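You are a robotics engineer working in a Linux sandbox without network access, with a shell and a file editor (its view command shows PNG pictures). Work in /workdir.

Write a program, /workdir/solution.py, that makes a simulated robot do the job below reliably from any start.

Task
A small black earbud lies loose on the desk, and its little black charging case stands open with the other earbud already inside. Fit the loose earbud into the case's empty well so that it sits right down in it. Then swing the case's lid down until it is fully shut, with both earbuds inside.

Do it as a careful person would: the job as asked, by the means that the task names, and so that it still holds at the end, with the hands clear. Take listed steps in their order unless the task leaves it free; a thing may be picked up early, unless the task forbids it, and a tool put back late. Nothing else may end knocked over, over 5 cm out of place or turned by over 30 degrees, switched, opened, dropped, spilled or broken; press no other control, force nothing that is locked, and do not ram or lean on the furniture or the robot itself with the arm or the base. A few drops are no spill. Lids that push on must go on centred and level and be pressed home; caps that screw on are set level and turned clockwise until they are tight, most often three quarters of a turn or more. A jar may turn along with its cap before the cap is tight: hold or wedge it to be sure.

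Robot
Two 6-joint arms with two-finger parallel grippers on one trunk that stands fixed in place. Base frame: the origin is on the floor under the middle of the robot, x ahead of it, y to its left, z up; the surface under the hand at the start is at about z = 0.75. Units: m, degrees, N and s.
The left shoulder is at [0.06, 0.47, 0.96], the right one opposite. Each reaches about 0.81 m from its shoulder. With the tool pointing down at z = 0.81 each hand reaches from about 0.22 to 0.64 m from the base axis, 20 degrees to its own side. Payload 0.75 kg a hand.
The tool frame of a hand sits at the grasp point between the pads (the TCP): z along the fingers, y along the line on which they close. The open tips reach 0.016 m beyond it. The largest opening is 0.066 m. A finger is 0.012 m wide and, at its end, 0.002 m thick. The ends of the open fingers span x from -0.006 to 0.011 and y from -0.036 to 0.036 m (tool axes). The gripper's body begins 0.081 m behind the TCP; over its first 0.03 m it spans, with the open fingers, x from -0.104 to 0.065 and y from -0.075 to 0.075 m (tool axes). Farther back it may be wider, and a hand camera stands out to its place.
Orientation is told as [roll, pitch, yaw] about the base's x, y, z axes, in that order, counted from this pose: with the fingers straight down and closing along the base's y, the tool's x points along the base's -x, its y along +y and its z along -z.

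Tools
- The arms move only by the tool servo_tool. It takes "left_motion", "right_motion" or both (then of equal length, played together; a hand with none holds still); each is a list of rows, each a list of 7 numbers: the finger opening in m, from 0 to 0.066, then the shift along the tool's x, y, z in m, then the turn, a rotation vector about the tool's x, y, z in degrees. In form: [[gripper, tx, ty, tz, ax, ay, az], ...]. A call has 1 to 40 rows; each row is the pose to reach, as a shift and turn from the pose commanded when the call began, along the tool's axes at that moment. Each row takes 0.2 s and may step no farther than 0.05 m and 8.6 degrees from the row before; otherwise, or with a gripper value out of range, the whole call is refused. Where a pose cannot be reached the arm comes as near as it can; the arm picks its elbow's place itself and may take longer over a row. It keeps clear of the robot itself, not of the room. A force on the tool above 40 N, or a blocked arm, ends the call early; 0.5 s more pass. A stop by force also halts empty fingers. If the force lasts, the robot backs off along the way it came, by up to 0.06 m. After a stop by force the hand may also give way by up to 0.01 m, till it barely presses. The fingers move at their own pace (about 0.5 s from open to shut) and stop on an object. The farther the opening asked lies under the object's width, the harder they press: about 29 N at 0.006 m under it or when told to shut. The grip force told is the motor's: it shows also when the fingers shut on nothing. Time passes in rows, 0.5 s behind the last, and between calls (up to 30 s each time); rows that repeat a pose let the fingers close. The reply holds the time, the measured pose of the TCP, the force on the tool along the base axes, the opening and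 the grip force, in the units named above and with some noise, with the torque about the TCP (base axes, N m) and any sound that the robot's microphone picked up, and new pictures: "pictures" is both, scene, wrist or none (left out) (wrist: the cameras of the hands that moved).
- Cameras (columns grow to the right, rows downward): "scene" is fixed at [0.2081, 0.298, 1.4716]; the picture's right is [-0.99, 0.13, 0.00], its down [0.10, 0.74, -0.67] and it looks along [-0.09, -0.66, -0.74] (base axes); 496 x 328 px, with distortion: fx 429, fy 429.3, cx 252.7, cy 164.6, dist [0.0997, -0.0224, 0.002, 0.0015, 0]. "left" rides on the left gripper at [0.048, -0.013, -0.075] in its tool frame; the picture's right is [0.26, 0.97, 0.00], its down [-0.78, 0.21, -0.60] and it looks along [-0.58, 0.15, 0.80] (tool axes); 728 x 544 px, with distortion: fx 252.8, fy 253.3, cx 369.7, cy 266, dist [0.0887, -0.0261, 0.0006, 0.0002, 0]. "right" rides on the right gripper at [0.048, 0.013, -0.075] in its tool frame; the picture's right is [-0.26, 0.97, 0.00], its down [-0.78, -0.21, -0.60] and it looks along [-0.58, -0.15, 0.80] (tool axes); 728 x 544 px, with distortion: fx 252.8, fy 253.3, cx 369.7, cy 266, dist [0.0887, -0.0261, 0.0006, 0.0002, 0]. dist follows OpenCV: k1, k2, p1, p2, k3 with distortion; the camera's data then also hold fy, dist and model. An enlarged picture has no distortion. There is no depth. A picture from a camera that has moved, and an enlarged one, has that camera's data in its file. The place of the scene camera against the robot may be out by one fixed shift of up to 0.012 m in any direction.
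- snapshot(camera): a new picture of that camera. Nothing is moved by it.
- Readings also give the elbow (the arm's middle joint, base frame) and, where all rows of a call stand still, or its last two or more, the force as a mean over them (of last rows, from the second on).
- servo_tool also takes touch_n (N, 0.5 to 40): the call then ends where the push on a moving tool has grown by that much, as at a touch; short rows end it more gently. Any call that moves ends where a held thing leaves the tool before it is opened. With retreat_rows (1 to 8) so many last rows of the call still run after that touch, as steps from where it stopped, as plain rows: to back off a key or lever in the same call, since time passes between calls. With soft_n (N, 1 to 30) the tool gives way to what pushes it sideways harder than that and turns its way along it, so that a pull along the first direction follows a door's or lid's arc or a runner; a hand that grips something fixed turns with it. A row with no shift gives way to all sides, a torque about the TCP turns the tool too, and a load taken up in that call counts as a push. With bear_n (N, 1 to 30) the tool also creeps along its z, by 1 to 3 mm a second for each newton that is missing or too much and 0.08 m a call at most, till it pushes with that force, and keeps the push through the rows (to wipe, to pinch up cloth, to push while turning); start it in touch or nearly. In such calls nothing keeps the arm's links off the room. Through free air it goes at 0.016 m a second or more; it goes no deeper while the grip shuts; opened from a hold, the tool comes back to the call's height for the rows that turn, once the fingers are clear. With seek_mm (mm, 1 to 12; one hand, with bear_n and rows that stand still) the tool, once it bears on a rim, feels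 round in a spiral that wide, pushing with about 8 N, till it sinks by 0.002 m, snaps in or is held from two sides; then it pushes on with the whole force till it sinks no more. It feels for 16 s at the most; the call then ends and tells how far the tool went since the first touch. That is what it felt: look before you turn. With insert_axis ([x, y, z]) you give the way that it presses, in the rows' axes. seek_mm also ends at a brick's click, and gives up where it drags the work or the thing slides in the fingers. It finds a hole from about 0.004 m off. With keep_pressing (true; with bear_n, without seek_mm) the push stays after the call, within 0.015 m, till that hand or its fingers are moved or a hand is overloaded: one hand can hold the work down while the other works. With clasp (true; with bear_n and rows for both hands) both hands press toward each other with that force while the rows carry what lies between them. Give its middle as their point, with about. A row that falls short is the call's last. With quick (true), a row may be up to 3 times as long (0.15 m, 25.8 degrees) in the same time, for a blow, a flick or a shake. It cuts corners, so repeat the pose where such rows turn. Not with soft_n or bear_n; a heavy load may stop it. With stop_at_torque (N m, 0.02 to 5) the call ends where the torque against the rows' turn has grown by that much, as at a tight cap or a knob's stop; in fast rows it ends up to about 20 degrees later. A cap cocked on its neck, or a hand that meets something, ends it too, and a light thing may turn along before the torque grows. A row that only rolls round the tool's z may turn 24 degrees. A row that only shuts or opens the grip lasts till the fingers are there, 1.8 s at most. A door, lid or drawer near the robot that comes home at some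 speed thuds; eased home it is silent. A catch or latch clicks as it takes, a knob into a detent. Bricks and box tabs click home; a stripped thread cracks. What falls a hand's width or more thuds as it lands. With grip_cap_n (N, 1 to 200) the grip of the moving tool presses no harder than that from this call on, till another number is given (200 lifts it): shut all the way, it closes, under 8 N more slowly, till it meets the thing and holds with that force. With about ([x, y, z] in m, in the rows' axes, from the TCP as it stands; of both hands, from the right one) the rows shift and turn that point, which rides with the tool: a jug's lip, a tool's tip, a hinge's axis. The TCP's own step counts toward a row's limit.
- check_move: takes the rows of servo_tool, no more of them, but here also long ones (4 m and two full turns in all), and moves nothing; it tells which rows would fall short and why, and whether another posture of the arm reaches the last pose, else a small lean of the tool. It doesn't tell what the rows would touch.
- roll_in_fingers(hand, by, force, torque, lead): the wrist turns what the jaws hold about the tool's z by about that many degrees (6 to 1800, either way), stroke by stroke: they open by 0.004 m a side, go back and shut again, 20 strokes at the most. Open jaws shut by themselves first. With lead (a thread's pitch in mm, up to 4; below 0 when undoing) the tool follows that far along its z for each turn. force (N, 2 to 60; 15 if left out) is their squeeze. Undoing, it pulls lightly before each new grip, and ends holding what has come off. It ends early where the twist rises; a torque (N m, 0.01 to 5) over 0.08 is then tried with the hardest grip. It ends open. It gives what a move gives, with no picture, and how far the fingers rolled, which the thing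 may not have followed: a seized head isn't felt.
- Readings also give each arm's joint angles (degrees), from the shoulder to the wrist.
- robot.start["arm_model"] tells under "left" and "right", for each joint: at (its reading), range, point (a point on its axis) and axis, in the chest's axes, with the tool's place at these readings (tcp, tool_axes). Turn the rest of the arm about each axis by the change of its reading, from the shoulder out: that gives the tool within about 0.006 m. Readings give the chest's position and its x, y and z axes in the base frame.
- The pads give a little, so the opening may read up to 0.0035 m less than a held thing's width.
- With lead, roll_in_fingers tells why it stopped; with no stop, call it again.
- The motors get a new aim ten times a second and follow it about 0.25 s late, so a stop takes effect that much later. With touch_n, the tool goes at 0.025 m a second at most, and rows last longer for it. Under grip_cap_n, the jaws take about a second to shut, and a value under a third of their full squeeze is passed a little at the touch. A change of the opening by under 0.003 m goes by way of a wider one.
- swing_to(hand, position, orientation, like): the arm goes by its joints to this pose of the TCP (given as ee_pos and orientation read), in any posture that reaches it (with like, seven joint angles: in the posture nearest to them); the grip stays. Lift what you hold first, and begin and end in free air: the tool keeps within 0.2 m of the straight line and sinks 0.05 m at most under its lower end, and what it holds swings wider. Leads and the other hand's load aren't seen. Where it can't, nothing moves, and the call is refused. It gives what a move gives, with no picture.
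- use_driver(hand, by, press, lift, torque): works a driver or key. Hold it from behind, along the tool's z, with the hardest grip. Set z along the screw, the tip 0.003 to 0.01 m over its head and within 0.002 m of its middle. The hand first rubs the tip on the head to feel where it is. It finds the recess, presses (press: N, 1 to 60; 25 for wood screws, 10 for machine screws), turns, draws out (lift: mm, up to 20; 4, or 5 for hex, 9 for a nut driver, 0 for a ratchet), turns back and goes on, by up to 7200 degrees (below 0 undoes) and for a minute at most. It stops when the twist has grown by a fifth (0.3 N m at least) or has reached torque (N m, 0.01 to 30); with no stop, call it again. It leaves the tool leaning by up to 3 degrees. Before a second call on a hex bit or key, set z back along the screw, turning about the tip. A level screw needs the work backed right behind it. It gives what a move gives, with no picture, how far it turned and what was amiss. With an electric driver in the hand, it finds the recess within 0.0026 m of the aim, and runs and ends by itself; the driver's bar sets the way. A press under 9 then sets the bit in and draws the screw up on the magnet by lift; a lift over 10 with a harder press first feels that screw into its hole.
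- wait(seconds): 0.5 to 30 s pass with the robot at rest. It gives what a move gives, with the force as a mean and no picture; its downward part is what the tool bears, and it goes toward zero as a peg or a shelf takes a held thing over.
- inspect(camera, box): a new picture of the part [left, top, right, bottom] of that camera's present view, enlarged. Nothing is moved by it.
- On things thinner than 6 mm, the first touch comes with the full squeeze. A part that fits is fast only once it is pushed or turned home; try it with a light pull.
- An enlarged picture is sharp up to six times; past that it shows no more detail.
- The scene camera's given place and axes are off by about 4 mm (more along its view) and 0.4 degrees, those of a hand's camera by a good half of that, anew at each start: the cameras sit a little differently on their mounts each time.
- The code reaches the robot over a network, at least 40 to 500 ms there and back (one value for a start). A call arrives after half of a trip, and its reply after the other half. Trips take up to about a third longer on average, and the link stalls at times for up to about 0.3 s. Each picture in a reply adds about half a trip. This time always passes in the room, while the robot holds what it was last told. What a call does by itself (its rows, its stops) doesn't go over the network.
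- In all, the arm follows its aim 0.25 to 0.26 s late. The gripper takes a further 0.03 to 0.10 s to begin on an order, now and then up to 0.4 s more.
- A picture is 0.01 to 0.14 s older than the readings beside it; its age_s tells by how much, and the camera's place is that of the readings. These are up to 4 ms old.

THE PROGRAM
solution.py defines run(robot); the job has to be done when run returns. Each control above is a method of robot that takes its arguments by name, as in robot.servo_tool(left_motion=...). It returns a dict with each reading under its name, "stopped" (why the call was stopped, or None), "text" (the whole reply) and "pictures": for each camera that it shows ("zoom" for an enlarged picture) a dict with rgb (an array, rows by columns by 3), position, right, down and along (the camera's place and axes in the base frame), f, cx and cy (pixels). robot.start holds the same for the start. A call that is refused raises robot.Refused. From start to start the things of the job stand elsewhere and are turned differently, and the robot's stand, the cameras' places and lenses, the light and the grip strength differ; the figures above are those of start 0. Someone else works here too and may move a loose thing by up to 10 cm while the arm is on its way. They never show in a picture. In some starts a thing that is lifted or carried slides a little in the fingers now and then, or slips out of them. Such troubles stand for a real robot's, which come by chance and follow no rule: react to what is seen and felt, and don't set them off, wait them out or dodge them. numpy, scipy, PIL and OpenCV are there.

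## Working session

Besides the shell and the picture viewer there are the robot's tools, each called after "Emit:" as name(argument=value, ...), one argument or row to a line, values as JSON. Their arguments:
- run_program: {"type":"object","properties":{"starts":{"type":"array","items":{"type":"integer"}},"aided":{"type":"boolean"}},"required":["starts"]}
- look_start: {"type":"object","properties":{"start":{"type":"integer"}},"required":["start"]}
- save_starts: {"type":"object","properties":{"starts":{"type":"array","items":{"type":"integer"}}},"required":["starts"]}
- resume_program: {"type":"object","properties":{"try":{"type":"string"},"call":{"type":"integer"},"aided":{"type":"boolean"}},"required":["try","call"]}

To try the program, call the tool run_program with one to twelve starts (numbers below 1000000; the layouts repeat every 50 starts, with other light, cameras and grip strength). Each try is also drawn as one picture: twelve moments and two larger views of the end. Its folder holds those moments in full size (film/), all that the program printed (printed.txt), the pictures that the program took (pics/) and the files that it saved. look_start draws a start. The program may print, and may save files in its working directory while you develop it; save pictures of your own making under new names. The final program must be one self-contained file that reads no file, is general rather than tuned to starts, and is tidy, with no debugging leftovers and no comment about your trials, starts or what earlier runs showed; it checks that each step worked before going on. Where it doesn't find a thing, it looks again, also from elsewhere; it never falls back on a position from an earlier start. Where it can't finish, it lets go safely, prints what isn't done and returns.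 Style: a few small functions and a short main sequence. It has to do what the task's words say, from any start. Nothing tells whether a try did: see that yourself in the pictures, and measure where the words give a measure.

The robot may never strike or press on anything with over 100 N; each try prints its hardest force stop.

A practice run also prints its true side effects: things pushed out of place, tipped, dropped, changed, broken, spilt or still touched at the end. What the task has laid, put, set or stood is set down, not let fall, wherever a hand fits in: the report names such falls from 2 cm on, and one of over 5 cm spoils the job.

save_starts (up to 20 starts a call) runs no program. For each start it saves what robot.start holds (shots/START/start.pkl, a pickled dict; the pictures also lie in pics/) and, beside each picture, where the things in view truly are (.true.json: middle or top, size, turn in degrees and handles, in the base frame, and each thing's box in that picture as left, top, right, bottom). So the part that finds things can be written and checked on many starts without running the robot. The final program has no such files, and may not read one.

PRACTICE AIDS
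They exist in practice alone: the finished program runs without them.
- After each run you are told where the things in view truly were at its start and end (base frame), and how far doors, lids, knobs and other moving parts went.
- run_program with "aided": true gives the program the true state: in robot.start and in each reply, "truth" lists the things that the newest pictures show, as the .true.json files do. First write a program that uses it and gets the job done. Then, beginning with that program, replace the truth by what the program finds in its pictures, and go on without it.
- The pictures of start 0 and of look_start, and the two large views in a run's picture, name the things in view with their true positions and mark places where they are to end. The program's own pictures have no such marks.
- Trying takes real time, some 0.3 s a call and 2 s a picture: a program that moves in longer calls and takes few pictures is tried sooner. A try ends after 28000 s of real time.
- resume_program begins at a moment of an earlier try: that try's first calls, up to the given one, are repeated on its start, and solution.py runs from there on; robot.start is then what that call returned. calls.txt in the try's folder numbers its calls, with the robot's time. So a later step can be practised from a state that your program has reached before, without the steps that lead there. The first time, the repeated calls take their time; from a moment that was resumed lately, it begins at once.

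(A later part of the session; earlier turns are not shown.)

Emit:
run_program(
  starts=[302,321,325,330],
  aided=false,
)

```text
start 302: the program ran to its end; ended at 240 s after 134 calls; force stops 0; side effects: none; picture: runs/032_start302/film.png
truly, at the start (base frame, m): left earbud middle [0.251, -0.013, 0.759], turned 58.0 degrees; left earbud well top [0.28, -0.135, 0.754], turned -88.0 degrees; earbud case lid middle [0.309, -0.15, 0.784], turned to 105.0 degrees (shut 0.0, open 105.0); upper mouse button middle [0.474, -0.408, 0.813], slid to -0.0 (shut 0.0, open 0.001); upright mouse middle [0.448, -0.395, 0.792], turned -102.0 degrees; lower mouse button middle [0.471, -0.421, 0.791], slid to -0.0 (shut 0.0, open 0.001); keyboard right alt key middle [0.389, -0.01, 0.759], slid to -0.0 (shut 0.0, open 0.002); keyboard dot key middle [0.408, -0.002, 0.759], slid to -0.0 (shut 0.0, open 0.002); keyboard menu key middle [0.387, -0.038, 0.759], slid to -0.0 (shut 0.0, open 0.002); keyboard comma key middle [0.409, 0.016, 0.759], slid to -0.0 (shut 0.0, open 0.002); keyboard slash key middle [0.407, -0.021, 0.759], slid to -0.0 (shut 0.0, open 0.002); keyboard m key middle [0.41, 0.035, 0.759], slid to -0.0 (shut 0.0, open 0.002); mouse mat middle [0.446, -0.363, 0.751], turned -94.0 degrees; keyboard space key middle [0.393, 0.064, 0.759], slid to -0.0 (shut 0.0, open 0.002); keyboard l key middle [0.427, 0.006, 0.759], slid to -0.0 (shut 0.0, open 0.002); keyboard semicolon key middle [0.426, -0.012, 0.759], slid to -0.0 (shut 0.0, open 0.002)
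truly, at the end (base frame, m): left earbud middle [0.276, -0.136, 0.763], turned -90.0 degrees; left earbud well top [0.276, -0.134, 0.754], turned -88.0 degrees; earbud case lid middle [0.276, -0.149, 0.777], turned to -0.0 degrees (shut 0.0, open 105.0); left monitor power button middle [0.493, -0.266, 1.101], slid to -0.0 (shut 0.0, open 0.002); cord sleeve middle [0.316, 0.349, 0.758], turned -87.0 degrees; keyboard control key middle [0.4, 0.184, 0.759], slid to -0.0 (shut 0.0, open 0.002); upper mouse button middle [0.474, -0.408, 0.813], slid to -0.0 (shut 0.0, open 0.001); keyboard function key middle [0.398, 0.158, 0.759], slid to -0.0 (shut 0.0, open 0.002); keyboard shift key middle [0.418, 0.176, 0.759], slid to -0.0 (shut 0.0, open 0.002); upright mouse middle [0.448, -0.395, 0.792], turned -102.0 degrees; keyboard keypad enter key middle [0.387, -0.209, 0.759], slid to -0.0 (shut 0.0, open 0.002); keyboard alt key middle [0.397, 0.135, 0.759], slid to -0.0 (shut 0.0, open 0.002); headphone lead middle [0.403, 0.353, 0.758]; keyboard caps lock key middle [0.437, 0.179, 0.759], slid to -0.0 (shut 0.0, open 0.002); keyboard z key middle [0.416, 0.146, 0.759], slid to -0.0 (shut 0.0, open 0.002); keyboard keypad dot key middle [0.379, -0.19, 0.759], slid to -0.0 (shut 0.0, open 0.002)
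truly, parts that move: earbud case lid turns from 0 (shut) to 105 (open) degrees: 105 at the start, -0 to 105 on the way, -0 at the end; upper mouse button slides from 0 (shut) to 1 (open) mm: -0 at the start, -0 to -0 on the way, -0 at the end; lower mouse button slides from 0 (shut) to 1 (open) mm: -0 at the start, -0 to -0 on the way, -0 at the end; keyboard right alt key slides from 0 (shut) to 2 (open) mm: -0 at the start, -0 to -0 on the way, -0 at the end; keyboard dot key slides from 0 (shut) to 2 (open) mm: -0 at the start, -0 to -0 on the way, -0 at the end; keyboard menu key slides from 0 (shut) to 2 (open) mm: -0 at the start, -0 to -0 on the way, -0 at the end; keyboard comma key slides from 0 (shut) to 2 (open) mm: -0 at the start, -0 to -0 on the way, -0 at the end; keyboard slash key slides from 0 (shut) to 2 (open) mm: -0 at the start, -0 to -0 on the way, -0 at the end
Trouble: the earbud is not to be seen as and where it should be

start 321: the program ran to its end; ended at 226 s after 129 calls; force stops 0; side effects: none; picture: runs/032_start321/film.png
truly, at the start (base frame, m): left earbud middle [0.26, -0.026, 0.759], turned -61.0 degrees; left earbud well top [0.23, -0.185, 0.754], turned -88.0 degrees; earbud case lid middle [0.259, -0.2, 0.784], turned to 105.0 degrees (shut 0.0, open 105.0); keyboard right alt key middle [0.339, -0.06, 0.759], slid to -0.0 (shut 0.0, open 0.002); keyboard space key middle [0.343, 0.014, 0.759], slid to -0.0 (shut 0.0, open 0.002); keyboard comma key middle [0.359, -0.034, 0.759], slid to -0.0 (shut 0.0, open 0.002); keyboard m key middle [0.36, -0.015, 0.759], slid to -0.0 (shut 0.0, open 0.002); keyboard dot key middle [0.358, -0.052, 0.759], slid to -0.0 (shut 0.0, open 0.002); keyboard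 n key middle [0.361, 0.003, 0.759], slid to -0.0 (shut 0.0, open 0.002); keyboard menu key middle [0.337, -0.088, 0.759], slid to -0.0 (shut 0.0, open 0.002); keyboard slash key middle [0.357, -0.071, 0.759], slid to -0.0 (shut 0.0, open 0.002); keyboard b key middle [0.362, 0.022, 0.759], slid to -0.0 (shut 0.0, open 0.002); keyboard k key middle [0.378, -0.025, 0.759], slid to -0.0 (shut 0.0, open 0.002); keyboard l key middle [0.377, -0.044, 0.759], slid to -0.0 (shut 0.0, open 0.002); keyboard j key middle [0.379, -0.007, 0.759], slid to -0.0 (shut 0.0, open 0.002); keyboard semicolon key middle [0.376, -0.062, 0.759], slid to -0.0 (shut 0.0, open 0.002)
truly, at the end (base frame, m): left earbud middle [0.225, -0.184, 0.763], turned -90.0 degrees; left earbud well top [0.225, -0.183, 0.754], turned -87.0 degrees; earbud case lid middle [0.225, -0.198, 0.777], turned to -0.0 degrees (shut 0.0, open 105.0); cord sleeve middle [0.266, 0.299, 0.758], turned -87.0 degrees; headphone lead middle [0.353, 0.303, 0.758]; keyboard keypad enter key middle [0.337, -0.259, 0.759], slid to -0.0 (shut 0.0, open 0.002); keyboard keypad dot key middle [0.329, -0.24, 0.759], slid to -0.0 (shut 0.0, open 0.002); keyboard keypad plus key middle [0.374, -0.261, 0.759], slid to -0.0 (shut 0.0, open 0.002); keyboard keypad three key middle [0.347, -0.241, 0.759], slid to -0.0 (shut 0.0, open 0.002); keyboard keypad six key middle [0.366, -0.242, 0.759], slid to -0.0 (shut 0.0, open 0.002); upright mouse middle [0.398, -0.445, 0.792], turned -102.0 degrees; keyboard keypad minus key middle [0.402, -0.263, 0.759], slid to -0.0 (shut 0.0, open 0.002); keyboard keypad two key middle [0.348, -0.223, 0.759], slid to -0.0 (shut 0.0, open 0.002); keyboard keypad nine key middle [0.384, -0.243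, 0.759], slid to -0.0 (shut 0.0, open 0.002); keyboard keypad zero key middle [0.33, -0.213, 0.759], slid to -0.0 (shut 0.0, open 0.002); keyboard keypad five key middle [0.367, -0.224, 0.759], slid to -0.0 (shut 0.0, open 0.002)
truly, parts that move: earbud case lid turns from 0 (shut) to 105 (open) degrees: 105 at the start, -0 to 105 on the way, -0 at the end; keyboard right alt key slides from 0 (shut) to 2 (open) mm: -0 at the start, -0 to -0 on the way, -0 at the end; keyboard space key slides from 0 (shut) to 2 (open) mm: -0 at the start, -0 to -0 on the way, -0 at the end; keyboard comma key slides from 0 (shut) to 2 (open) mm: -0 at the start, -0 to -0 on the way, -0 at the end; keyboard m key slides from 0 (shut) to 2 (open) mm: -0 at the start, -0 to -0 on the way, -0 at the end; keyboard dot key slides from 0 (shut) to 2 (open) mm: -0 at the start, -0 to -0 on the way, -0 at the end; keyboard n key slides from 0 (shut) to 2 (open) mm: -0 at the start, -0 to -0 on the way, -0 at the end; keyboard menu key slides from 0 (shut) to 2 (open) mm: -0 at the start, -0 to -0 on the way, -0 at the end
Trouble: the earbud is not to be seen as and where it should be

start 325: the program ran to its end; ended at 290 s after 155 calls; force stops 0; side effects: none; picture: runs/032_start325/film.png
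truly, at the start (base frame, m): left earbud middle [0.206, -0.082, 0.759], turned 130.0 degrees; left earbud well top [0.23, -0.135, 0.754], turned -88.0 degrees; earbud case lid middle [0.259, -0.15, 0.784], turned to 105.0 degrees (shut 0.0, open 105.0); left monitor power button middle [0.443, -0.266, 1.101], slid to -0.0 (shut 0.0, open 0.002); keyboard menu key middle [0.337, -0.038, 0.759], slid to -0.0 (shut 0.0, open 0.002); keyboard right alt key middle [0.339, -0.01, 0.759], slid to -0.0 (shut 0.0, open 0.002); keyboard right control key middle [0.336, -0.066, 0.759], slid to -0.0 (shut 0.0, open 0.002); keyboard slash key middle [0.357, -0.021, 0.759], slid to -0.0 (shut 0.0, open 0.002); keyboard right shift key middle [0.355, -0.055, 0.759], slid to -0.0 (shut 0.0, open 0.002); keyboard left arrow key middle [0.334, -0.093, 0.759], slid to -0.0 (shut 0.0, open 0.002); keyboard dot key middle [0.358, -0.002, 0.759], slid to -0.0 (shut 0.0, open 0.002); keyboard quote key middle [0.375, -0.031, 0.759], slid to -0.0 (shut 0.0, open 0.002); keyboard comma key middle [0.359, 0.016, 0.759], slid to -0.0 (shut 0.0, open 0.002); keyboard enter key middle [0.373, -0.061, 0.759], slid to -0.0 (shut 0.0, open 0.002); keyboard down arrow key middle [0.333, -0.112, 0.759], slid to -0.0 (shut 0.0, open 0.002); keyboard semicolon key middle [0.376, -0.012, 0.759], slid to -0.0 (shut 0.0, open 0.002)
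truly, at the end (base frame, m): left earbud middle [0.223, -0.135, 0.763], turned -88.0 degrees; left earbud well top [0.223, -0.134, 0.754], turned -86.0 degrees; earbud case lid middle [0.223, -0.149, 0.777], turned to -0.0 degrees (shut 0.0, open 105.0); upright mouse middle [0.398, -0.395, 0.792], turned -102.0 degrees; keyboard control key middle [0.35, 0.184, 0.759], slid to -0.0 (shut 0.0, open 0.002); cord sleeve middle [0.266, 0.349, 0.758], turned -87.0 degrees; keyboard function key middle [0.348, 0.158, 0.759], slid to -0.0 (shut 0.0, open 0.002); headphone lead middle [0.353, 0.353, 0.758]; mouse mat middle [0.396, -0.363, 0.751], turned -94.0 degrees; keyboard alt key middle [0.347, 0.135, 0.759], slid to -0.0 (shut 0.0, open 0.002); keyboard keypad enter key middle [0.337, -0.209, 0.759], slid to -0.0 (shut 0.0, open 0.002); keyboard keypad plus key middle [0.374, -0.211, 0.759], slid to -0.0 (shut 0.0, open 0.002); keyboard keypad dot key middle [0.329, -0.19, 0.759], slid to -0.0 (shut 0.0, open 0.002); keyboard keypad three key middle [0.347, -0.191, 0.759], slid to -0.0 (shut 0.0, open 0.002); keyboard keypad six key middle [0.366, -0.192, 0.759], slid to -0.0 (shut 0.0, open 0.002); keyboard keypad minus key middle [0.402, -0.213, 0.759], slid to -0.0 (shut 0.0, open 0.002)
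truly, parts that move: earbud case lid turns from 0 (shut) to 105 (open) degrees: 105 at the start, -0 to 105 on the way, -0 at the end; left monitor power button slides from 0 (shut) to 2 (open) mm: -0 at the start, -0 to -0 on the way, -0 at the end; keyboard menu key slides from 0 (shut) to 2 (open) mm: -0 at the start, -0 to -0 on the way, -0 at the end; keyboard right alt key slides from 0 (shut) to 2 (open) mm: -0 at the start, -0 to -0 on the way, -0 at the end; keyboard right control key slides from 0 (shut) to 2 (open) mm: -0 at the start, -0 to -0 on the way, -0 at the end; keyboard slash key slides from 0 (shut) to 2 (open) mm: -0 at the start, -0 to -0 on the way, -0 at the end; keyboard right shift key slides from 0 (shut) to 2 (open) mm: -0 at the start, -0 to -0 on the way, -0 at the end; keyboard left arrow key slides from 0 (shut) to 2 (open) mm: -0 at the start, -0 to -0 on the way, -0 at the end

start 330: the program ran to its end; ended at 135 s after 67 calls; force stops 0; side effects: none; picture: runs/032_start330/film.png
truly, at the start (base frame, m): left earbud middle [0.264, -0.041, 0.759], turned -58.0 degrees; left earbud well top [0.23, -0.185, 0.754], turned -88.0 degrees; earbud case lid middle [0.259, -0.2, 0.784], turned to 105.0 degrees (shut 0.0, open 105.0); keyboard right alt key middle [0.339, -0.06, 0.759], slid to -0.0 (shut 0.0, open 0.002); keyboard space key middle [0.343, 0.014, 0.759], slid to -0.0 (shut 0.0, open 0.002); keyboard comma key middle [0.359, -0.034, 0.759], slid to -0.0 (shut 0.0, open 0.002); keyboard m key middle [0.36, -0.015, 0.759], slid to -0.0 (shut 0.0, open 0.002); keyboard dot key middle [0.358, -0.052, 0.759], slid to -0.0 (shut 0.0, open 0.002); keyboard menu key middle [0.337, -0.088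, 0.759], slid to -0.0 (shut 0.0, open 0.002); keyboard n key middle [0.361, 0.003, 0.759], slid to -0.0 (shut 0.0, open 0.002); keyboard slash key middle [0.357, -0.071, 0.759], slid to -0.0 (shut 0.0, open 0.002); keyboard b key middle [0.362, 0.022, 0.759], slid to -0.0 (shut 0.0, open 0.002); keyboard k key middle [0.378, -0.025, 0.759], slid to -0.0 (shut 0.0, open 0.002); keyboard l key middle [0.377, -0.044, 0.759], slid to -0.0 (shut 0.0, open 0.002); keyboard j key middle [0.379, -0.007, 0.759], slid to -0.0 (shut 0.0, open 0.002); keyboard semicolon key middle [0.376, -0.062, 0.759], slid to -0.0 (shut 0.0, open 0.002)
truly, at the end (base frame, m): left earbud middle [0.229, -0.184, 0.763], turned -90.0 degrees; left earbud well top [0.229, -0.183, 0.754], turned -88.0 degrees; earbud case lid middle [0.229, -0.198, 0.777], turned to -0.0 degrees (shut 0.0, open 105.0); cord sleeve middle [0.266, 0.299, 0.758], turned -87.0 degrees; headphone lead middle [0.353, 0.303, 0.758]; keyboard keypad enter key middle [0.337, -0.259, 0.759], slid to -0.0 (shut 0.0, open 0.002); keyboard keypad dot key middle [0.329, -0.24, 0.759], slid to -0.0 (shut 0.0, open 0.002); keyboard keypad three key middle [0.347, -0.241, 0.759], slid to -0.0 (shut 0.0, open 0.002); keyboard keypad plus key middle [0.374, -0.261, 0.759], slid to -0.0 (shut 0.0, open 0.002); keyboard keypad six key middle [0.366, -0.242, 0.759], slid to -0.0 (shut 0.0, open 0.002); upper mouse button middle [0.424, -0.458, 0.813], slid to -0.0 (shut 0.0, open 0.001); keyboard keypad two key middle [0.348, -0.223, 0.759], slid to -0.0 (shut 0.0, open 0.002); keyboard keypad zero key middle [0.33, -0.213, 0.759], slid to -0.0 (shut 0.0, open 0.002); keyboard keypad nine key middle [0.384, -0.243, 0.759], slid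 to -0.0 (shut 0.0, open 0.002); keyboard control key middle [0.35, 0.134, 0.759], slid to -0.0 (shut 0.0, open 0.002); keyboard keypad minus key middle [0.402, -0.263, 0.759], slid to -0.0 (shut 0.0, open 0.002)
truly, parts that move: earbud case lid turns from 0 (shut) to 105 (open) degrees: 105 at the start, -0 to 105 on the way, -0 at the end; keyboard right alt key slides from 0 (shut) to 2 (open) mm: -0 at the start, -0 to -0 on the way, -0 at the end; keyboard space key slides from 0 (shut) to 2 (open) mm: -0 at the start, -0 to -0 on the way, -0 at the end; keyboard comma key slides from 0 (shut) to 2 (open) mm: -0 at the start, -0 to -0 on the way, -0 at the end; keyboard m key slides from 0 (shut) to 2 (open) mm: -0 at the start, -0 to -0 on the way, -0 at the end; keyboard dot key slides from 0 (shut) to 2 (open) mm: -0 at the start, -0 to -0 on the way, -0 at the end; keyboard menu key slides from 0 (shut) to 2 (open) mm: -0 at the start, -0 to -0 on the way, -0 at the end; keyboard n key slides from 0 (shut) to 2 (open) mm: -0 at the start, -0 to -0 on the way, -0 at the end
```

```bash
cd /workdir && sed -n 330,861p solution.py
```

```text
        for reach in (1.0, 2.5):
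            _, place = fit(view, shape, start, reach, doubt)
            found.append(fit(view, shape, place, 1.0, doubt))
        if best_of(found)[0] > 0.8:
            break
    return best_of(found)


def search(view, shape):
    """The four likeliest places of a shape that stands anywhere on the desk in the picture."""
    spots = [view.on_level(np.array([u, v]), DESK_Z) for u in np.linspace(0, view.size[0], 9)[1::2]
             for v in np.linspace(0, view.size[1], 7)[1::2]]
    tries = [slide(view, shape, shift(*spot) @ turn(z=twist), 100 / view.pixels_per_mm(spot))
             for spot in spots for twist in range(0, 360, 15)]
    best = []
    for score, place in sorted(tries, key=lambda found: -found[0])[:40]:
        if all(distance(place, other) > 10 or angle(place, other) > 35 for _, other in best):
            best.append((score, place))
    return best[:4]


# ---------------------------------------------------------------- hands

JOINTS = [0, 1, 3, 4, 5, 6]   # of the seven that are read, one is fixed
ELBOW = 2
FRICTION = np.array([0.14, 0.42, 0.4, 0.12, 0.18, 0.12])   # about the angles by which it makes the joints trail


class Arm:
    """The six joints of an arm, from the robot's model of it."""

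    def __init__(self, start, side):
        model, chest = start["arm_model"][side], np.multiply(start["chest position"], 1000)
        self.at, self.axes, points = (np.array(model[key])[JOINTS] for key in ("at", "axis", "point"))
        self.points = points * 1000 + chest
        self.tool = shift(*np.multiply(model["tcp"], 1000) + chest) @ turn(*rotvec(np.transpose(model["tool_axes"])))
        self.friction = FRICTION

    def forward(self, joints):
        """The tool's place, and how it shifts and turns with each joint."""
        link, points, axes = np.eye(4), [], []
        for point, axis, by in zip(self.points, self.axes, joints - self.at):
            points.append(carry(link, point))
            axes.append(link[:3, :3] @ axis)
            link = link @ shift(*point) @ turn(*axis * by) @ shift(*-point)
        tool = link @ self.tool
        return tool, np.c_[np.radians(np.cross(axes, tool[:3, 3] - points)), axes].T

    def solve(self, tool, near):
        """The joint angles that put the tool in this place, with the elbow bent the usual way."""
        joints = near.copy()
        joints[ELBOW] = max(joints[ELBOW], 25)
        for _ in range(30):
            now, slopes = self.forward(joints)
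            step = np.linalg.solve(slopes, np.r_[tool[:3, 3] - now[:3, 3], rotvec(tool @ inv(now))])
            joints = joints + step / max(1, np.abs(step).max() / 20)
            if np.abs(step).max() < 0.05:
                return (joints + 180) % 360 - 180
        raise Failed("a place is out of the arm's reach")

    def lag(self, joints, heading=0.0):
        """How far the joints trail their aims: by their sag and, heading up (1) or down (-1), by their friction."""
        reach = norm((self.forward(joints)[0][:3, 3] - self.points[1])[:2]) / 1000
        sag, strain = reach * np.array([[0, -3.1, 1.2, 0, 0, 0], [0, 1.45, 0, 0, 0, 0]])
        return sag + heading * (self.friction + strain)


class Hand:
    """An arm with its gripper and camera. Its place lies between the fingertips and has the tool's axes."""

    def __init__(self, robot, side):
        self.robot, self.side, self.arm = robot, side, Arm(robot.start, side)
        self.clicks = 0
        self.note(robot.start)
        self.lens = robot.start["pictures"][side]
        self.mount = inv(self.tool) @ camera_of(self.lens)
        self.aim, self.asked = self.joints + self.arm.lag(self.joints), 66.0
        self.tips, self.tips_share = TIPS, 0.0
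        self.skew, self.squared = np.eye(4), False   # turns the tool as read into the tool as it is
        self.held = self.origin = None               # the gripped earbud's place in the hand, and where it stood
        self.trail = []                              # the places that the hand has gone to since it gripped

    def call(self, control, **arguments):
        try:
            return getattr(self.robot, control)(**arguments)
        except self.robot.Refused as refusal:
            raise Failed(f"a call was refused: {refusal}") from refusal

    def note(self, reply):
        roll, pitch, heading = reply[self.side + "_orientation"]
        self.tool = (shift(*np.multiply(reply[self.side + "_ee_pos"], 1000))
                     @ turn(z=heading) @ turn(y=pitch) @ turn(x=roll) @ DOWN)
        self.joints = np.array(reply[self.side + "_joint angles"])[JOINTS]
        with suppress(Failed):   # the tool's place is the finer reading, unless the arm is stretched out
            self.joints = self.arm.solve(self.tool, self.joints)
        self.opening = 1000 * reply[self.side + "_opening"]
        self.clicks += "click" in str(reply.get("heard"))

    @property
    def place(self):
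        return turned(self.tool, self.skew) @ self.tips

    @property
    def camera(self):
        return turned(self.tool, self.skew) @ self.mount

    @property
    def holds(self):
        return self.held is not None and self.opening > self.asked + 2

    def joints_at(self, place, near):
        return self.arm.solve(turned(place @ inv(self.tips), inv(self.skew)), near)

    def path(self, goal):
        """Joint angles along the straight line to the goal, turning the way that the wrist's range allows."""
        start, way = self.place, [self.joints]
        change = self.joints_at(goal, self.joints) - self.joints
        spin = change[0] * self.arm.axes[0, 2] + change[5] * self.arm.axes[5, 2]
        count = int(max(distance(start, goal) / 25, abs(spin) / 7, angle(start, goal) / 7)) + 1
        for share in np.linspace(0, 1, count + 1)[1:]:
            place = between(start, turned(goal, turn(z=-spin)), share)
            way.append(self.joints_at(turned(place, turn(z=share * spin)), way[-1]))
        return way

    def rows(self, aims):
        """The rows that lead from the first of these tool places through the others."""
        rows, spin = [], np.zeros(3)
        for step in inv(aims[0]) @ aims[1:]:
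            short = rotvec(step)
            spin = min(short, short * (1 - 360 / (norm(short) + 1e-12)), key=lambda way: norm(way - spin))
            rows.append(np.r_[self.asked / 1000, step[:3, 3] / 1000, spin].tolist())
        return {self.side + "_motion": rows}

    def reaches(self, goal, bend=38):
        """Whether the joints get there, well inside their ranges and with the elbow bent this much."""
        try:
            joints = self.joints_at(goal, self.joints)
        except Failed:
            return False
        return joints[ELBOW] > bend and abs(joints[5]) < 160

    def keeps_clear(self, goal):
        """Whether the hand keeps clear of the robot itself on its way down to the goal, with some room to spare."""
        try:
            way = self.path(shift(-6, 0, 60) @ goal)[:0:-6][::-1] + self.path(shift(-6, 0, -3) @ goal)[-1:]
        except Failed:
            return False
        aims = [self.arm.forward(joints)[0] for joints in [self.aim] + way]
        return "every row is in reach" in self.call("check_move", **self.rows(aims))["text"]

    def drive(self, aims):
        """Leads the joints' aim through these angles."""
        places = [self.arm.forward(joints)[0] for joints in [self.aim] + aims]
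        steps, self.aim = places[:1], aims[-1]
        for a, b in zip(places, places[1:]):
            count = int(max(distance(a, b) / 45, angle(a, b) / 8.4)) + 1
            steps += [between(a, b, (k + 1) / count) for k in range(count)]
        for k in range(0, len(steps) - 1, 20):
            reply = self.call("servo_tool", **self.rows(steps[k:k + 21]))
            self.note(reply)
            if reply["stopped"]:
                self.aim = self.joints + self.arm.lag(self.joints)
                raise Failed(f"a move was stopped: {reply['stopped']}")

    def move(self, goal, touching=False):
        """Goes straight to the goal with each joint led by its lag, and ends with the joints at ease."""
        way, aims = self.path(goal), []
        for a, b in zip(way, way[1:]):
            heading = np.clip((b - a) / 0.08, -1, 1)
            lead = self.arm.lag(b, heading)
            aims += [b + lead] if aims else [a + lead, b + lead]
        rest = self.arm.lag(b)
        self.drive(aims[:-1] + [b + left * (a - b) + lead for left in (0.4, 0.1, 0.01, 0)]
                   + [b + rest + left * (lead - rest) for left in (0.3, 0.05, 0)])
        if not touching:
            self.trail.append(goal)
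            self.aim = self.joints + rest + np.clip((b - self.joints) / 2, -0.25, 0.25)
            short = heading * np.clip(b - self.joints, -0.4, 0.4)
            self.arm.friction = np.maximum(self.arm.friction + 0.2 * short, FRICTION / 3)

    def set_opening(self, opening):
        if opening != self.asked:
            self.asked = min(opening, 66.0)
            self.drive([self.aim] * 2)

    def view(self, box):
        """An enlarged picture of this part of the camera's view."""
        picture = self.call("inspect", camera=self.side, box=[int(side) for side in box])["pictures"]["zoom"]
        self.tool = camera_of(picture) @ inv(self.mount)
        self.joints = self.arm.solve(self.tool, self.joints)
        return View(picture, self.camera, solids(self.place, fingers(self.opening)))

    def view_of(self, shape, place, margin):
        """An enlarged picture of a shape, with a margin round it."""
        whole = View(self.lens, self.camera)
        pixels = whole.project(np.vstack(solids(place, shape)))
        half = np.ptp(pixels, axis=0) / 2 + margin * whole.pixels_per_mm(place[:3, 3]) + 4
        half = np.array([4, 3]) * np.clip(max(half / [4, 3]), 15.2, 80)
        middle = np.clip((pixels.min(0) + pixels.max(0)) / 2, half, whole.size - half)
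        return self.view([*middle - half, *middle + half])

    def look(self, shape, guess, radius, hidden=()):
        """The place of a shape that should lie within radius of the guess."""
        for within, twist in ((radius, 10), (2 * radius, 50)):
            view = self.view_of(shape, guess, within)
            view.hidden += hidden
            share, place = locate(view, shape, guess, within, twist)
            if share > (0.75 if shape is BUD else 0.6):
                return place
        raise Failed(f"the {'earbud' if shape is BUD else 'case'} is not to be seen as and where it should be")

    def measure_tips(self):
        """Finds the wide open fingertips in the camera's picture, and keeps the clearest find."""
        if self.tips_share < 0.8:
            view, tool = self.view([245, 150, 495, 338]), turned(self.tool, self.skew)
            view.hidden = []
            share, place = locate(view, fingers(self.opening), tool @ TIPS, 6, 0, (9, 9, 9, 0.01, 0.01, 0.01))
            self.tips_share, self.tips = best_of([(self.tips_share, self.tips), (share, inv(tool) @ place)])

    def correct(self, by, place):
        """Turns the readings, and with them the place of a thing seen from here that stands on the desk."""
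        self.skew = by @ self.skew
        return upright(shift(*self.tool[:3, 3]) @ by @ shift(*-self.tool[:3, 3]) @ place)

    def level(self, place):
        """Corrects the readings by the seeming tilt of a thing that stands on the desk; gives its place."""
        return self.correct(turn(*0.7 * np.degrees(np.cross(place[:3, 2], [0, 0, 1]))), place)

    def square(self, shape, place):
        """Corrects the readings' heading by how a thing seems to shift as the hand goes by; gives its place."""
        start = self.tool
        self.move(shift(y=np.copysign(60, place[1, 3] - start[1, 3])) @ self.place)
        self.measure_tips()
        again = self.look(shape, place, 20)
        went = complex(*(self.tool - start)[:2, 3])
        seemed = went - complex(*(again - place)[:2, 3])
        return self.correct(turn(z=np.angle(went / seemed, deg=True)), again)


# ---------------------------------------------------------------- finding

PARKS = {"left": shift(300, 250, DESK_Z + 220) @ DOWN, "right": shift(300, -330, DESK_Z + 220) @ DOWN}


def lookout(x, y, roll=0):
    return shift(x, y, DESK_Z + 150) @ turn(x=roll) @ turn(y=15) @ DOWN


def find(hand, from_afar, shape, lookouts):
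    """Looks for a thing on the desk from one place after another."""
    for spot in lookouts:
        hand.move(lookout(*spot))
        hand.set_opening(66)
        hand.measure_tips()
        view = hand.view([182, 30, 546, 303])
        share, place = best_of(locate(view, from_afar, guess, 3) for _, guess in search(view, from_afar[:len(TUB)]))
        if share > 0.55:
            share, place = locate(hand.view_of(shape, place, 5), shape, place, 3)
        if share > 0.7 and hand.tips_share > 0.5:
            place = hand.level(place)
            if not hand.squared:
                place, hand.squared = hand.square(shape, place), True
            return place
    raise Failed(f"the {'open case' if shape is CASE else 'earbud'} is not to be found")


def find_case(hand):
    return find(hand, CASE, CASE, [(270, -190), (270, -80), (270, -290), (240, -140), (320, -140)])


def find_earbud(hand, case):
    """The places of the case and the loose earbud; if they are close, as seen together."""
    lookouts = [(270, -30), (270, -170), (270, 40, 20), (320, -90), (330, 20, 20), (240, -100), (300, -250)]
    bud = find(hand, FAR_BUD, BUD, lookouts)
    if distance(bud, case) < 100:
        hand.move(lookout(*(bud + case)[:2, 3] / 2))
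        case = hand.level(hand.look(CASE, case, 15))
        bud = upright(hand.look(BUD, bud, 15))
    return case, bud


def over(case, x, y, z):
    return case @ shift(x, y, z) @ turn(z=90) @ turn(y=LEAN) @ DOWN


def look_into(hand, case):
    """The case's place, and that of the earbud in the well's axes, or None if it is not there."""
    hand.move(over(case, -15, 20, 60))
    case = hand.level(hand.look(CASE, case, 12))
    share, bud = locate(hand.view_of(BUD, case @ WELL, 8), BUD, case @ WELL, 6)
    return case, inv(case @ WELL) @ bud if share > 0.7 else None


# ---------------------------------------------------------------- gripping

def grip_of(twist, lean):
    """A place of the fingertips in the earbud's axes."""
    return shift(z=GRIP_HEIGHT) @ turn(z=twist) @ turn(y=lean) @ DOWN


WELL_GRIP = grip_of(90, LEAN)   # the one grip for which the case has room


def width(grip):
    return np.ptp(carry(inv(grip), BUD_BOX)[:, 1])


def room(hand, grip, bud, case):
    """The gap between the case and the fingers on their way down, or the camera's line of sight."""
    swept = [np.vstack([points, points + [0, 0, 60]]) for points in solids(bud @ grip, fingers(width(grip) + 2 * GAP))]
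    sight = np.vstack([carry(bud, BUD_MARK), (bud @ grip @ inv(hand.tips) @ hand.mount)[:3, 3]])
    return clearance(swept + [sight], solids(case, CASE))


def can_grip(hand, grip, bud):
    """Whether the arm reaches the grip without being stretched, which makes it unsteady."""
    return hand.reaches(bud @ grip, bend=54) and hand.reaches(shift(z=60) @ bud @ grip)


def merit(hand, twist, lean, bud, case):
    """Rates a grip by its room, by how plain it is and by how easily the arm holds it."""
    place = bud @ grip_of(twist, lean)
    elbow, wrist_x = hand.joints_at(place, hand.joints)[ELBOW], carry(place, [0, 0, -100])[0]
    return (min(room(hand, grip_of(twist, lean), bud, case), 8) + min(elbow, 75) / 10 + min(wrist_x, 245) / 8
            - abs(lean - LEAN) / 10 - 3 * (twist % 90 > 0) - 2 * (twist % 45 > 0))


def other_grip(hand, bud, case):
    """The grip with which the hand gets at the earbud best, or None."""
    hand.set_opening(OPEN)
    choices = [(twist, lean) for twist in range(0, 360, 15) for lean in (0, 12, -12, 24, -24)
               if can_grip(hand, grip_of(twist, lean), bud)]
    for twist, lean in sorted(choices, key=lambda choice: -merit(hand, *choice, bud, case)):
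        grip = grip_of(twist, lean)
        if room(hand, grip, bud, case) > 0 and hand.keeps_clear(bud @ grip):
            return grip


def approach(hand, bud, grip, height, within, radius):
    """Brings the fingertips to this height over their grip by sight; gives the earbud's place."""
    for tries in range(8):
        hand.move(shift(z=height) @ bud @ grip)
        bud = hand.level(hand.look(BUD, bud, radius))
        off = (hand.place - shift(z=height) @ bud @ grip)[:3, 3]
        if norm(off) < within + 0.15 * tries:
            return bud
        if height == 0 and off[2] > 4:
            raise Failed("a finger has come down on something")
    raise Failed("the hand does not come to rest over the earbud")


def pick(hand, bud, grip):
    """Grips the earbud and lifts it a little."""
    hand.set_opening(width(grip) + 2 * GAP)
    planned = bud
    for height, within, radius in ((60, 15, 18), (15, 1.8, 6), (0, 1.4, 4)):
        bud = approach(hand, bud, grip, height, within, radius)
        if distance(bud, planned) > 22 or angle(bud, planned) > 12:
            raise Failed("the earbud has been moved")
    hand.set_opening(SQUEEZE)
    hand.held, hand.origin, hand.trail = inv(hand.place) @ bud, bud, []
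    hand.move(shift(z=12) @ hand.place)
    look_in_hand(hand)


def look_in_hand(hand):
    """Measures how the earbud sits in the fingers."""
    if not hand.holds:
        raise Failed("the fingers hold nothing")
    place = hand.look(BUD, hand.place @ hand.held, 4)
    hand.held = inv(hand.place) @ place


def grip_height(hand):
    """The height of the fingertips over the held earbud's underside; it grows as the earbud slides."""
    return inv(hand.held)[2, 3]


def carry_to(hand, case, goal):
    """Carries the earbud low and round the lid, to a place on the side of the empty well."""
    x, y = (inv(case) @ hand.place @ hand.held)[:2, 3]
    stops = [] if x < -60 else [(x, y), (x, -20), (-60, -20)] if x > 0 and 0 < y < 55 else [(x, y), (-60, y)]
    for stop in stops:
        hand.move(moved_to(hand.place @ hand.held, carry(case, [*stop, 26])) @ inv(hand.held))
    hand.move(moved_to(hand.place @ hand.held, goal[:3, 3]) @ inv(hand.held))
    hand.move(goal @ inv(hand.held))
    look_in_hand(hand)


def stand(hand, spot):
    """Stands the held earbud on the desk and lets go."""
    hand.move(shift(z=10) @ spot @ inv(hand.held))
    hand.move(shift(z=-2.5) @ spot @ inv(hand.held), touching=True)
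    let_go(hand, 2 * GAP, 60)


def set_down(hand, right, case):
    """Stands the earbud on a free spot of the desk, so that the right hand can take it for the well."""
    spots = [shift(case[0, 3] + 20, case[1, 3] + aside, hand.origin[2, 3]) @ turn(z=yaw(case) + twist)
             for twist in (0, 40, -40, 80, -80, 130, -130, 180) for aside in (100, 140, 180, 220)]
    for spot in spots:
        place = spot @ inv(hand.held)
        if can_grip(right, WELL_GRIP, spot) and hand.reaches(place) and hand.keeps_clear(place):
            carry_to(hand, case, shift(z=16) @ spot)
            return stand(hand, spot)
    raise Failed("there is no spot to set the earbud down")


def let_go(hand, wider, rise):
    hand.held = None
    hand.set_opening(hand.opening + wider)
    hand.move(shift(z=rise) @ hand.place)


def withdraw(hand):
    """Takes what the hand holds back the way it came, and parks the hand."""
    with suppress(Failed):
        hand.drive([hand.aim] * 2)
        if hand.holds:
            for place in hand.trail[::-1]:
                hand.move(place)
            stand(hand, moved_to(upright(hand.place @ hand.held), hand.origin[:3, 3]))
    with suppress(Failed):
        if hand.held is not None:   # fingers that seem empty may still pinch the ear tip
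            let_go(hand, GAP, 30)
    with suppress(Failed):
        if hand.place[2, 3] < DESK_Z + 100:
            hand.move(shift(z=60) @ hand.place)
        hand.move(PARKS[hand.side])


# ---------------------------------------------------------------- the job

def look_at_case(hand, case, radius):
    return hand.level(hand.look(CASE, case, radius, solids(hand.place @ hand.held, BUD)))


def lower_into_well(hand, case):
    """Lowers the held earbud into the well by sight and lets go; gives the case's place."""
    case = look_at_case(hand, case, 12)
    hand.move(case @ shift(-50, 0, 26) @ inv(hand.held))
    height = 22
    for tries in range(16):
        lowest = WELL_DEPTH - grip_height(hand)   # the fingertips stay above the well
        hand.move(case @ WELL @ shift(z=max(height, lowest)) @ inv(hand.held), touching=height == 0)
        case = look_at_case(hand, case, 5)
        look_in_hand(hand)
        off = inv(case @ WELL) @ hand.place @ hand.held
        if height == 0 and off[2, 3] < 4.5:
            let_go(hand, 3.5, 30)
            return case
        centred = norm(off[:2, 3]) < (2 if height == 22 else 1) + 0.06 * tries
        height = {22: 12, 12: 0, 0: 12}[height] if centred or height == 0 else height
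    raise Failed("the earbud does not go into the well")


def choose_grip(right, left, bud, case):
    """The hand for the earbud, the earbud's place as that hand sees it, and the grip."""
    right.set_opening(OPEN)
    if can_grip(right, WELL_GRIP, bud) and room(right, WELL_GRIP, bud, case) > 4 and right.keeps_clear(bud @ WELL_GRIP):
        return right, bud, WELL_GRIP
    hand, grip = right, other_grip(right, bud, case)
    if grip is None:
        withdraw(right)
        bud = find(left, FAR_BUD, BUD, [(270, bud[1, 3] + 30), (300, bud[1, 3] + 60), (250, bud[1, 3])])
        hand, grip = left, other_grip(left, bud, case)
    if grip is None:
        raise Failed("no hand gets at the earbud")
    return hand, bud, grip


def move_earbud(right, left, case):
    """Takes the loose earbud to its well or, if the grip will not do for that, to a spot for a new grip."""
    case, bud = find_earbud(right, case)
    hand, bud, grip = choose_grip(right, left, bud, case)
    pick(hand, bud, grip)
    if grip is WELL_GRIP:
        carry_to(hand, case, case @ shift(-62, 14, 26))
        if grip_height(hand) < GRIP_HEIGHT + 3:
            return lower_into_well(hand, case)
    set_down(hand, right, case)
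    if hand is left:
        withdraw(left)
    return case


def seat_earbud(right, left):
    """Moves the earbud until it is seen to sit right down in its well; gives the case's place."""
    case = find_case(right)
    for _ in range(5):
        case, off = look_into(right, case)
        if off is None:
            case = move_earbud(right, left, case)
        elif tilt(off) < 6 and abs(off[2, 3]) < 1.8:
            return case
    raise Failed("the earbud does not sit right down in its well")


def shut_lid(hand, case):
    """Pushes the lid over from behind with the fingertips and presses it home, till its catch clicks."""
    hand.set_opening(12)
    clicks = hand.clicks
    for deeper in (0, 1.5, 3):
        hand.move(over(case, 0, 50, 62))
        hand.move(over(case, 0, 48, 42))
        for swing in (100, 88, 72, 54, 36, 18, -4):
            _, y, z = carry(lid_at(swing), [0, -10, 29.4 - deeper])
            hand.move(over(case, 0, y + 5, z), touching=swing < 20)
        hand.move(shift(z=35) @ hand.place)
        if hand.clicks > clicks:
            hand.move(over(case, 0, 10, 70))
            hand.look(SHUT_CASE, case, 10)
            return
    raise Failed("the lid's catch does not click")


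def run(robot):
    right, left = Hand(robot, "right"), Hand(robot, "left")
    undone = "the earbud is not in its well and the lid is not shut"
    for _ in range(ATTEMPTS):
        try:
            withdraw(left)
            case = seat_earbud(right, left)
            undone = "the lid is not shut"
            shut_lid(right, case)
            return
        except Failed as trouble:
            print("Trouble:", trouble)
        finally:
            withdraw(right)
    withdraw(left)
    print("Not done:", undone)
```

View /workdir/runs/032_start325/film.png

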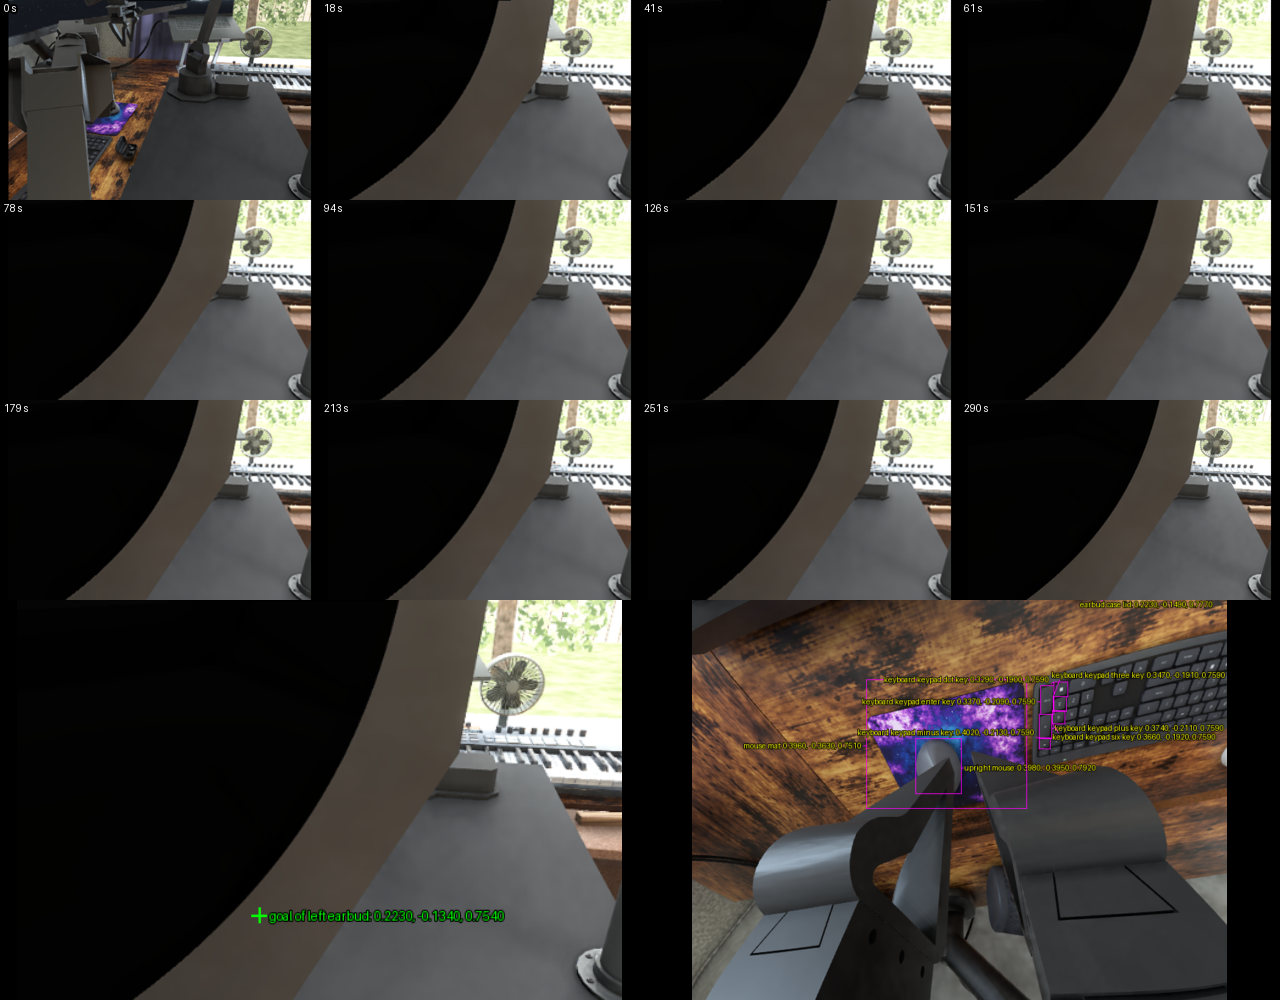

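```bash
cd /workdir && ls runs/032_start325/pics | tail -8; ls runs/032_start325/film; cat runs/032_start325/calls.txt | head -8; python3 - <<'E'
from PIL import Image
import glob
fs=sorted(glob.glob('runs/032_start325/pics/*.png'))
ims=[Image.open(f).convert('RGB') for f in fs[-3:]]
ims=[i.resize((480,360)) for i in ims]
L=Image.open('start0/pics/000_left.png').convert('RGB')
S=Image.open('start0/pics/000_scene.png').convert('RGB')
m=Image.new('RGB',(1440,360+544))
for k,i in enumerate(ims): m.paste(i,(480*k,0))
m.paste(L,(0,360)); m.paste(S,(740,360))
m.save('/tmp/m.png')
E
```

```text
164_zoom.json
164_zoom.png
168_zoom.json
168_zoom.png
169_zoom.json
169_zoom.png
185_zoom.json
185_zoom.png
00_0s.png
01_18s.png
02_41s.png
03_61s.png
04_78s.png
05_94s.png
06_126s.png
07_151s.png
08_179s.png
09_213s.png
10_251s.png
11_290s.png
1 1.2 s servo_tool
2 5.9 s servo_tool
3 9.8 s servo_tool
4 10.1 s inspect
5 11.2 s inspect
6 17.5 s inspect
7 21.1 s servo_tool
8 21.5 s inspect
```

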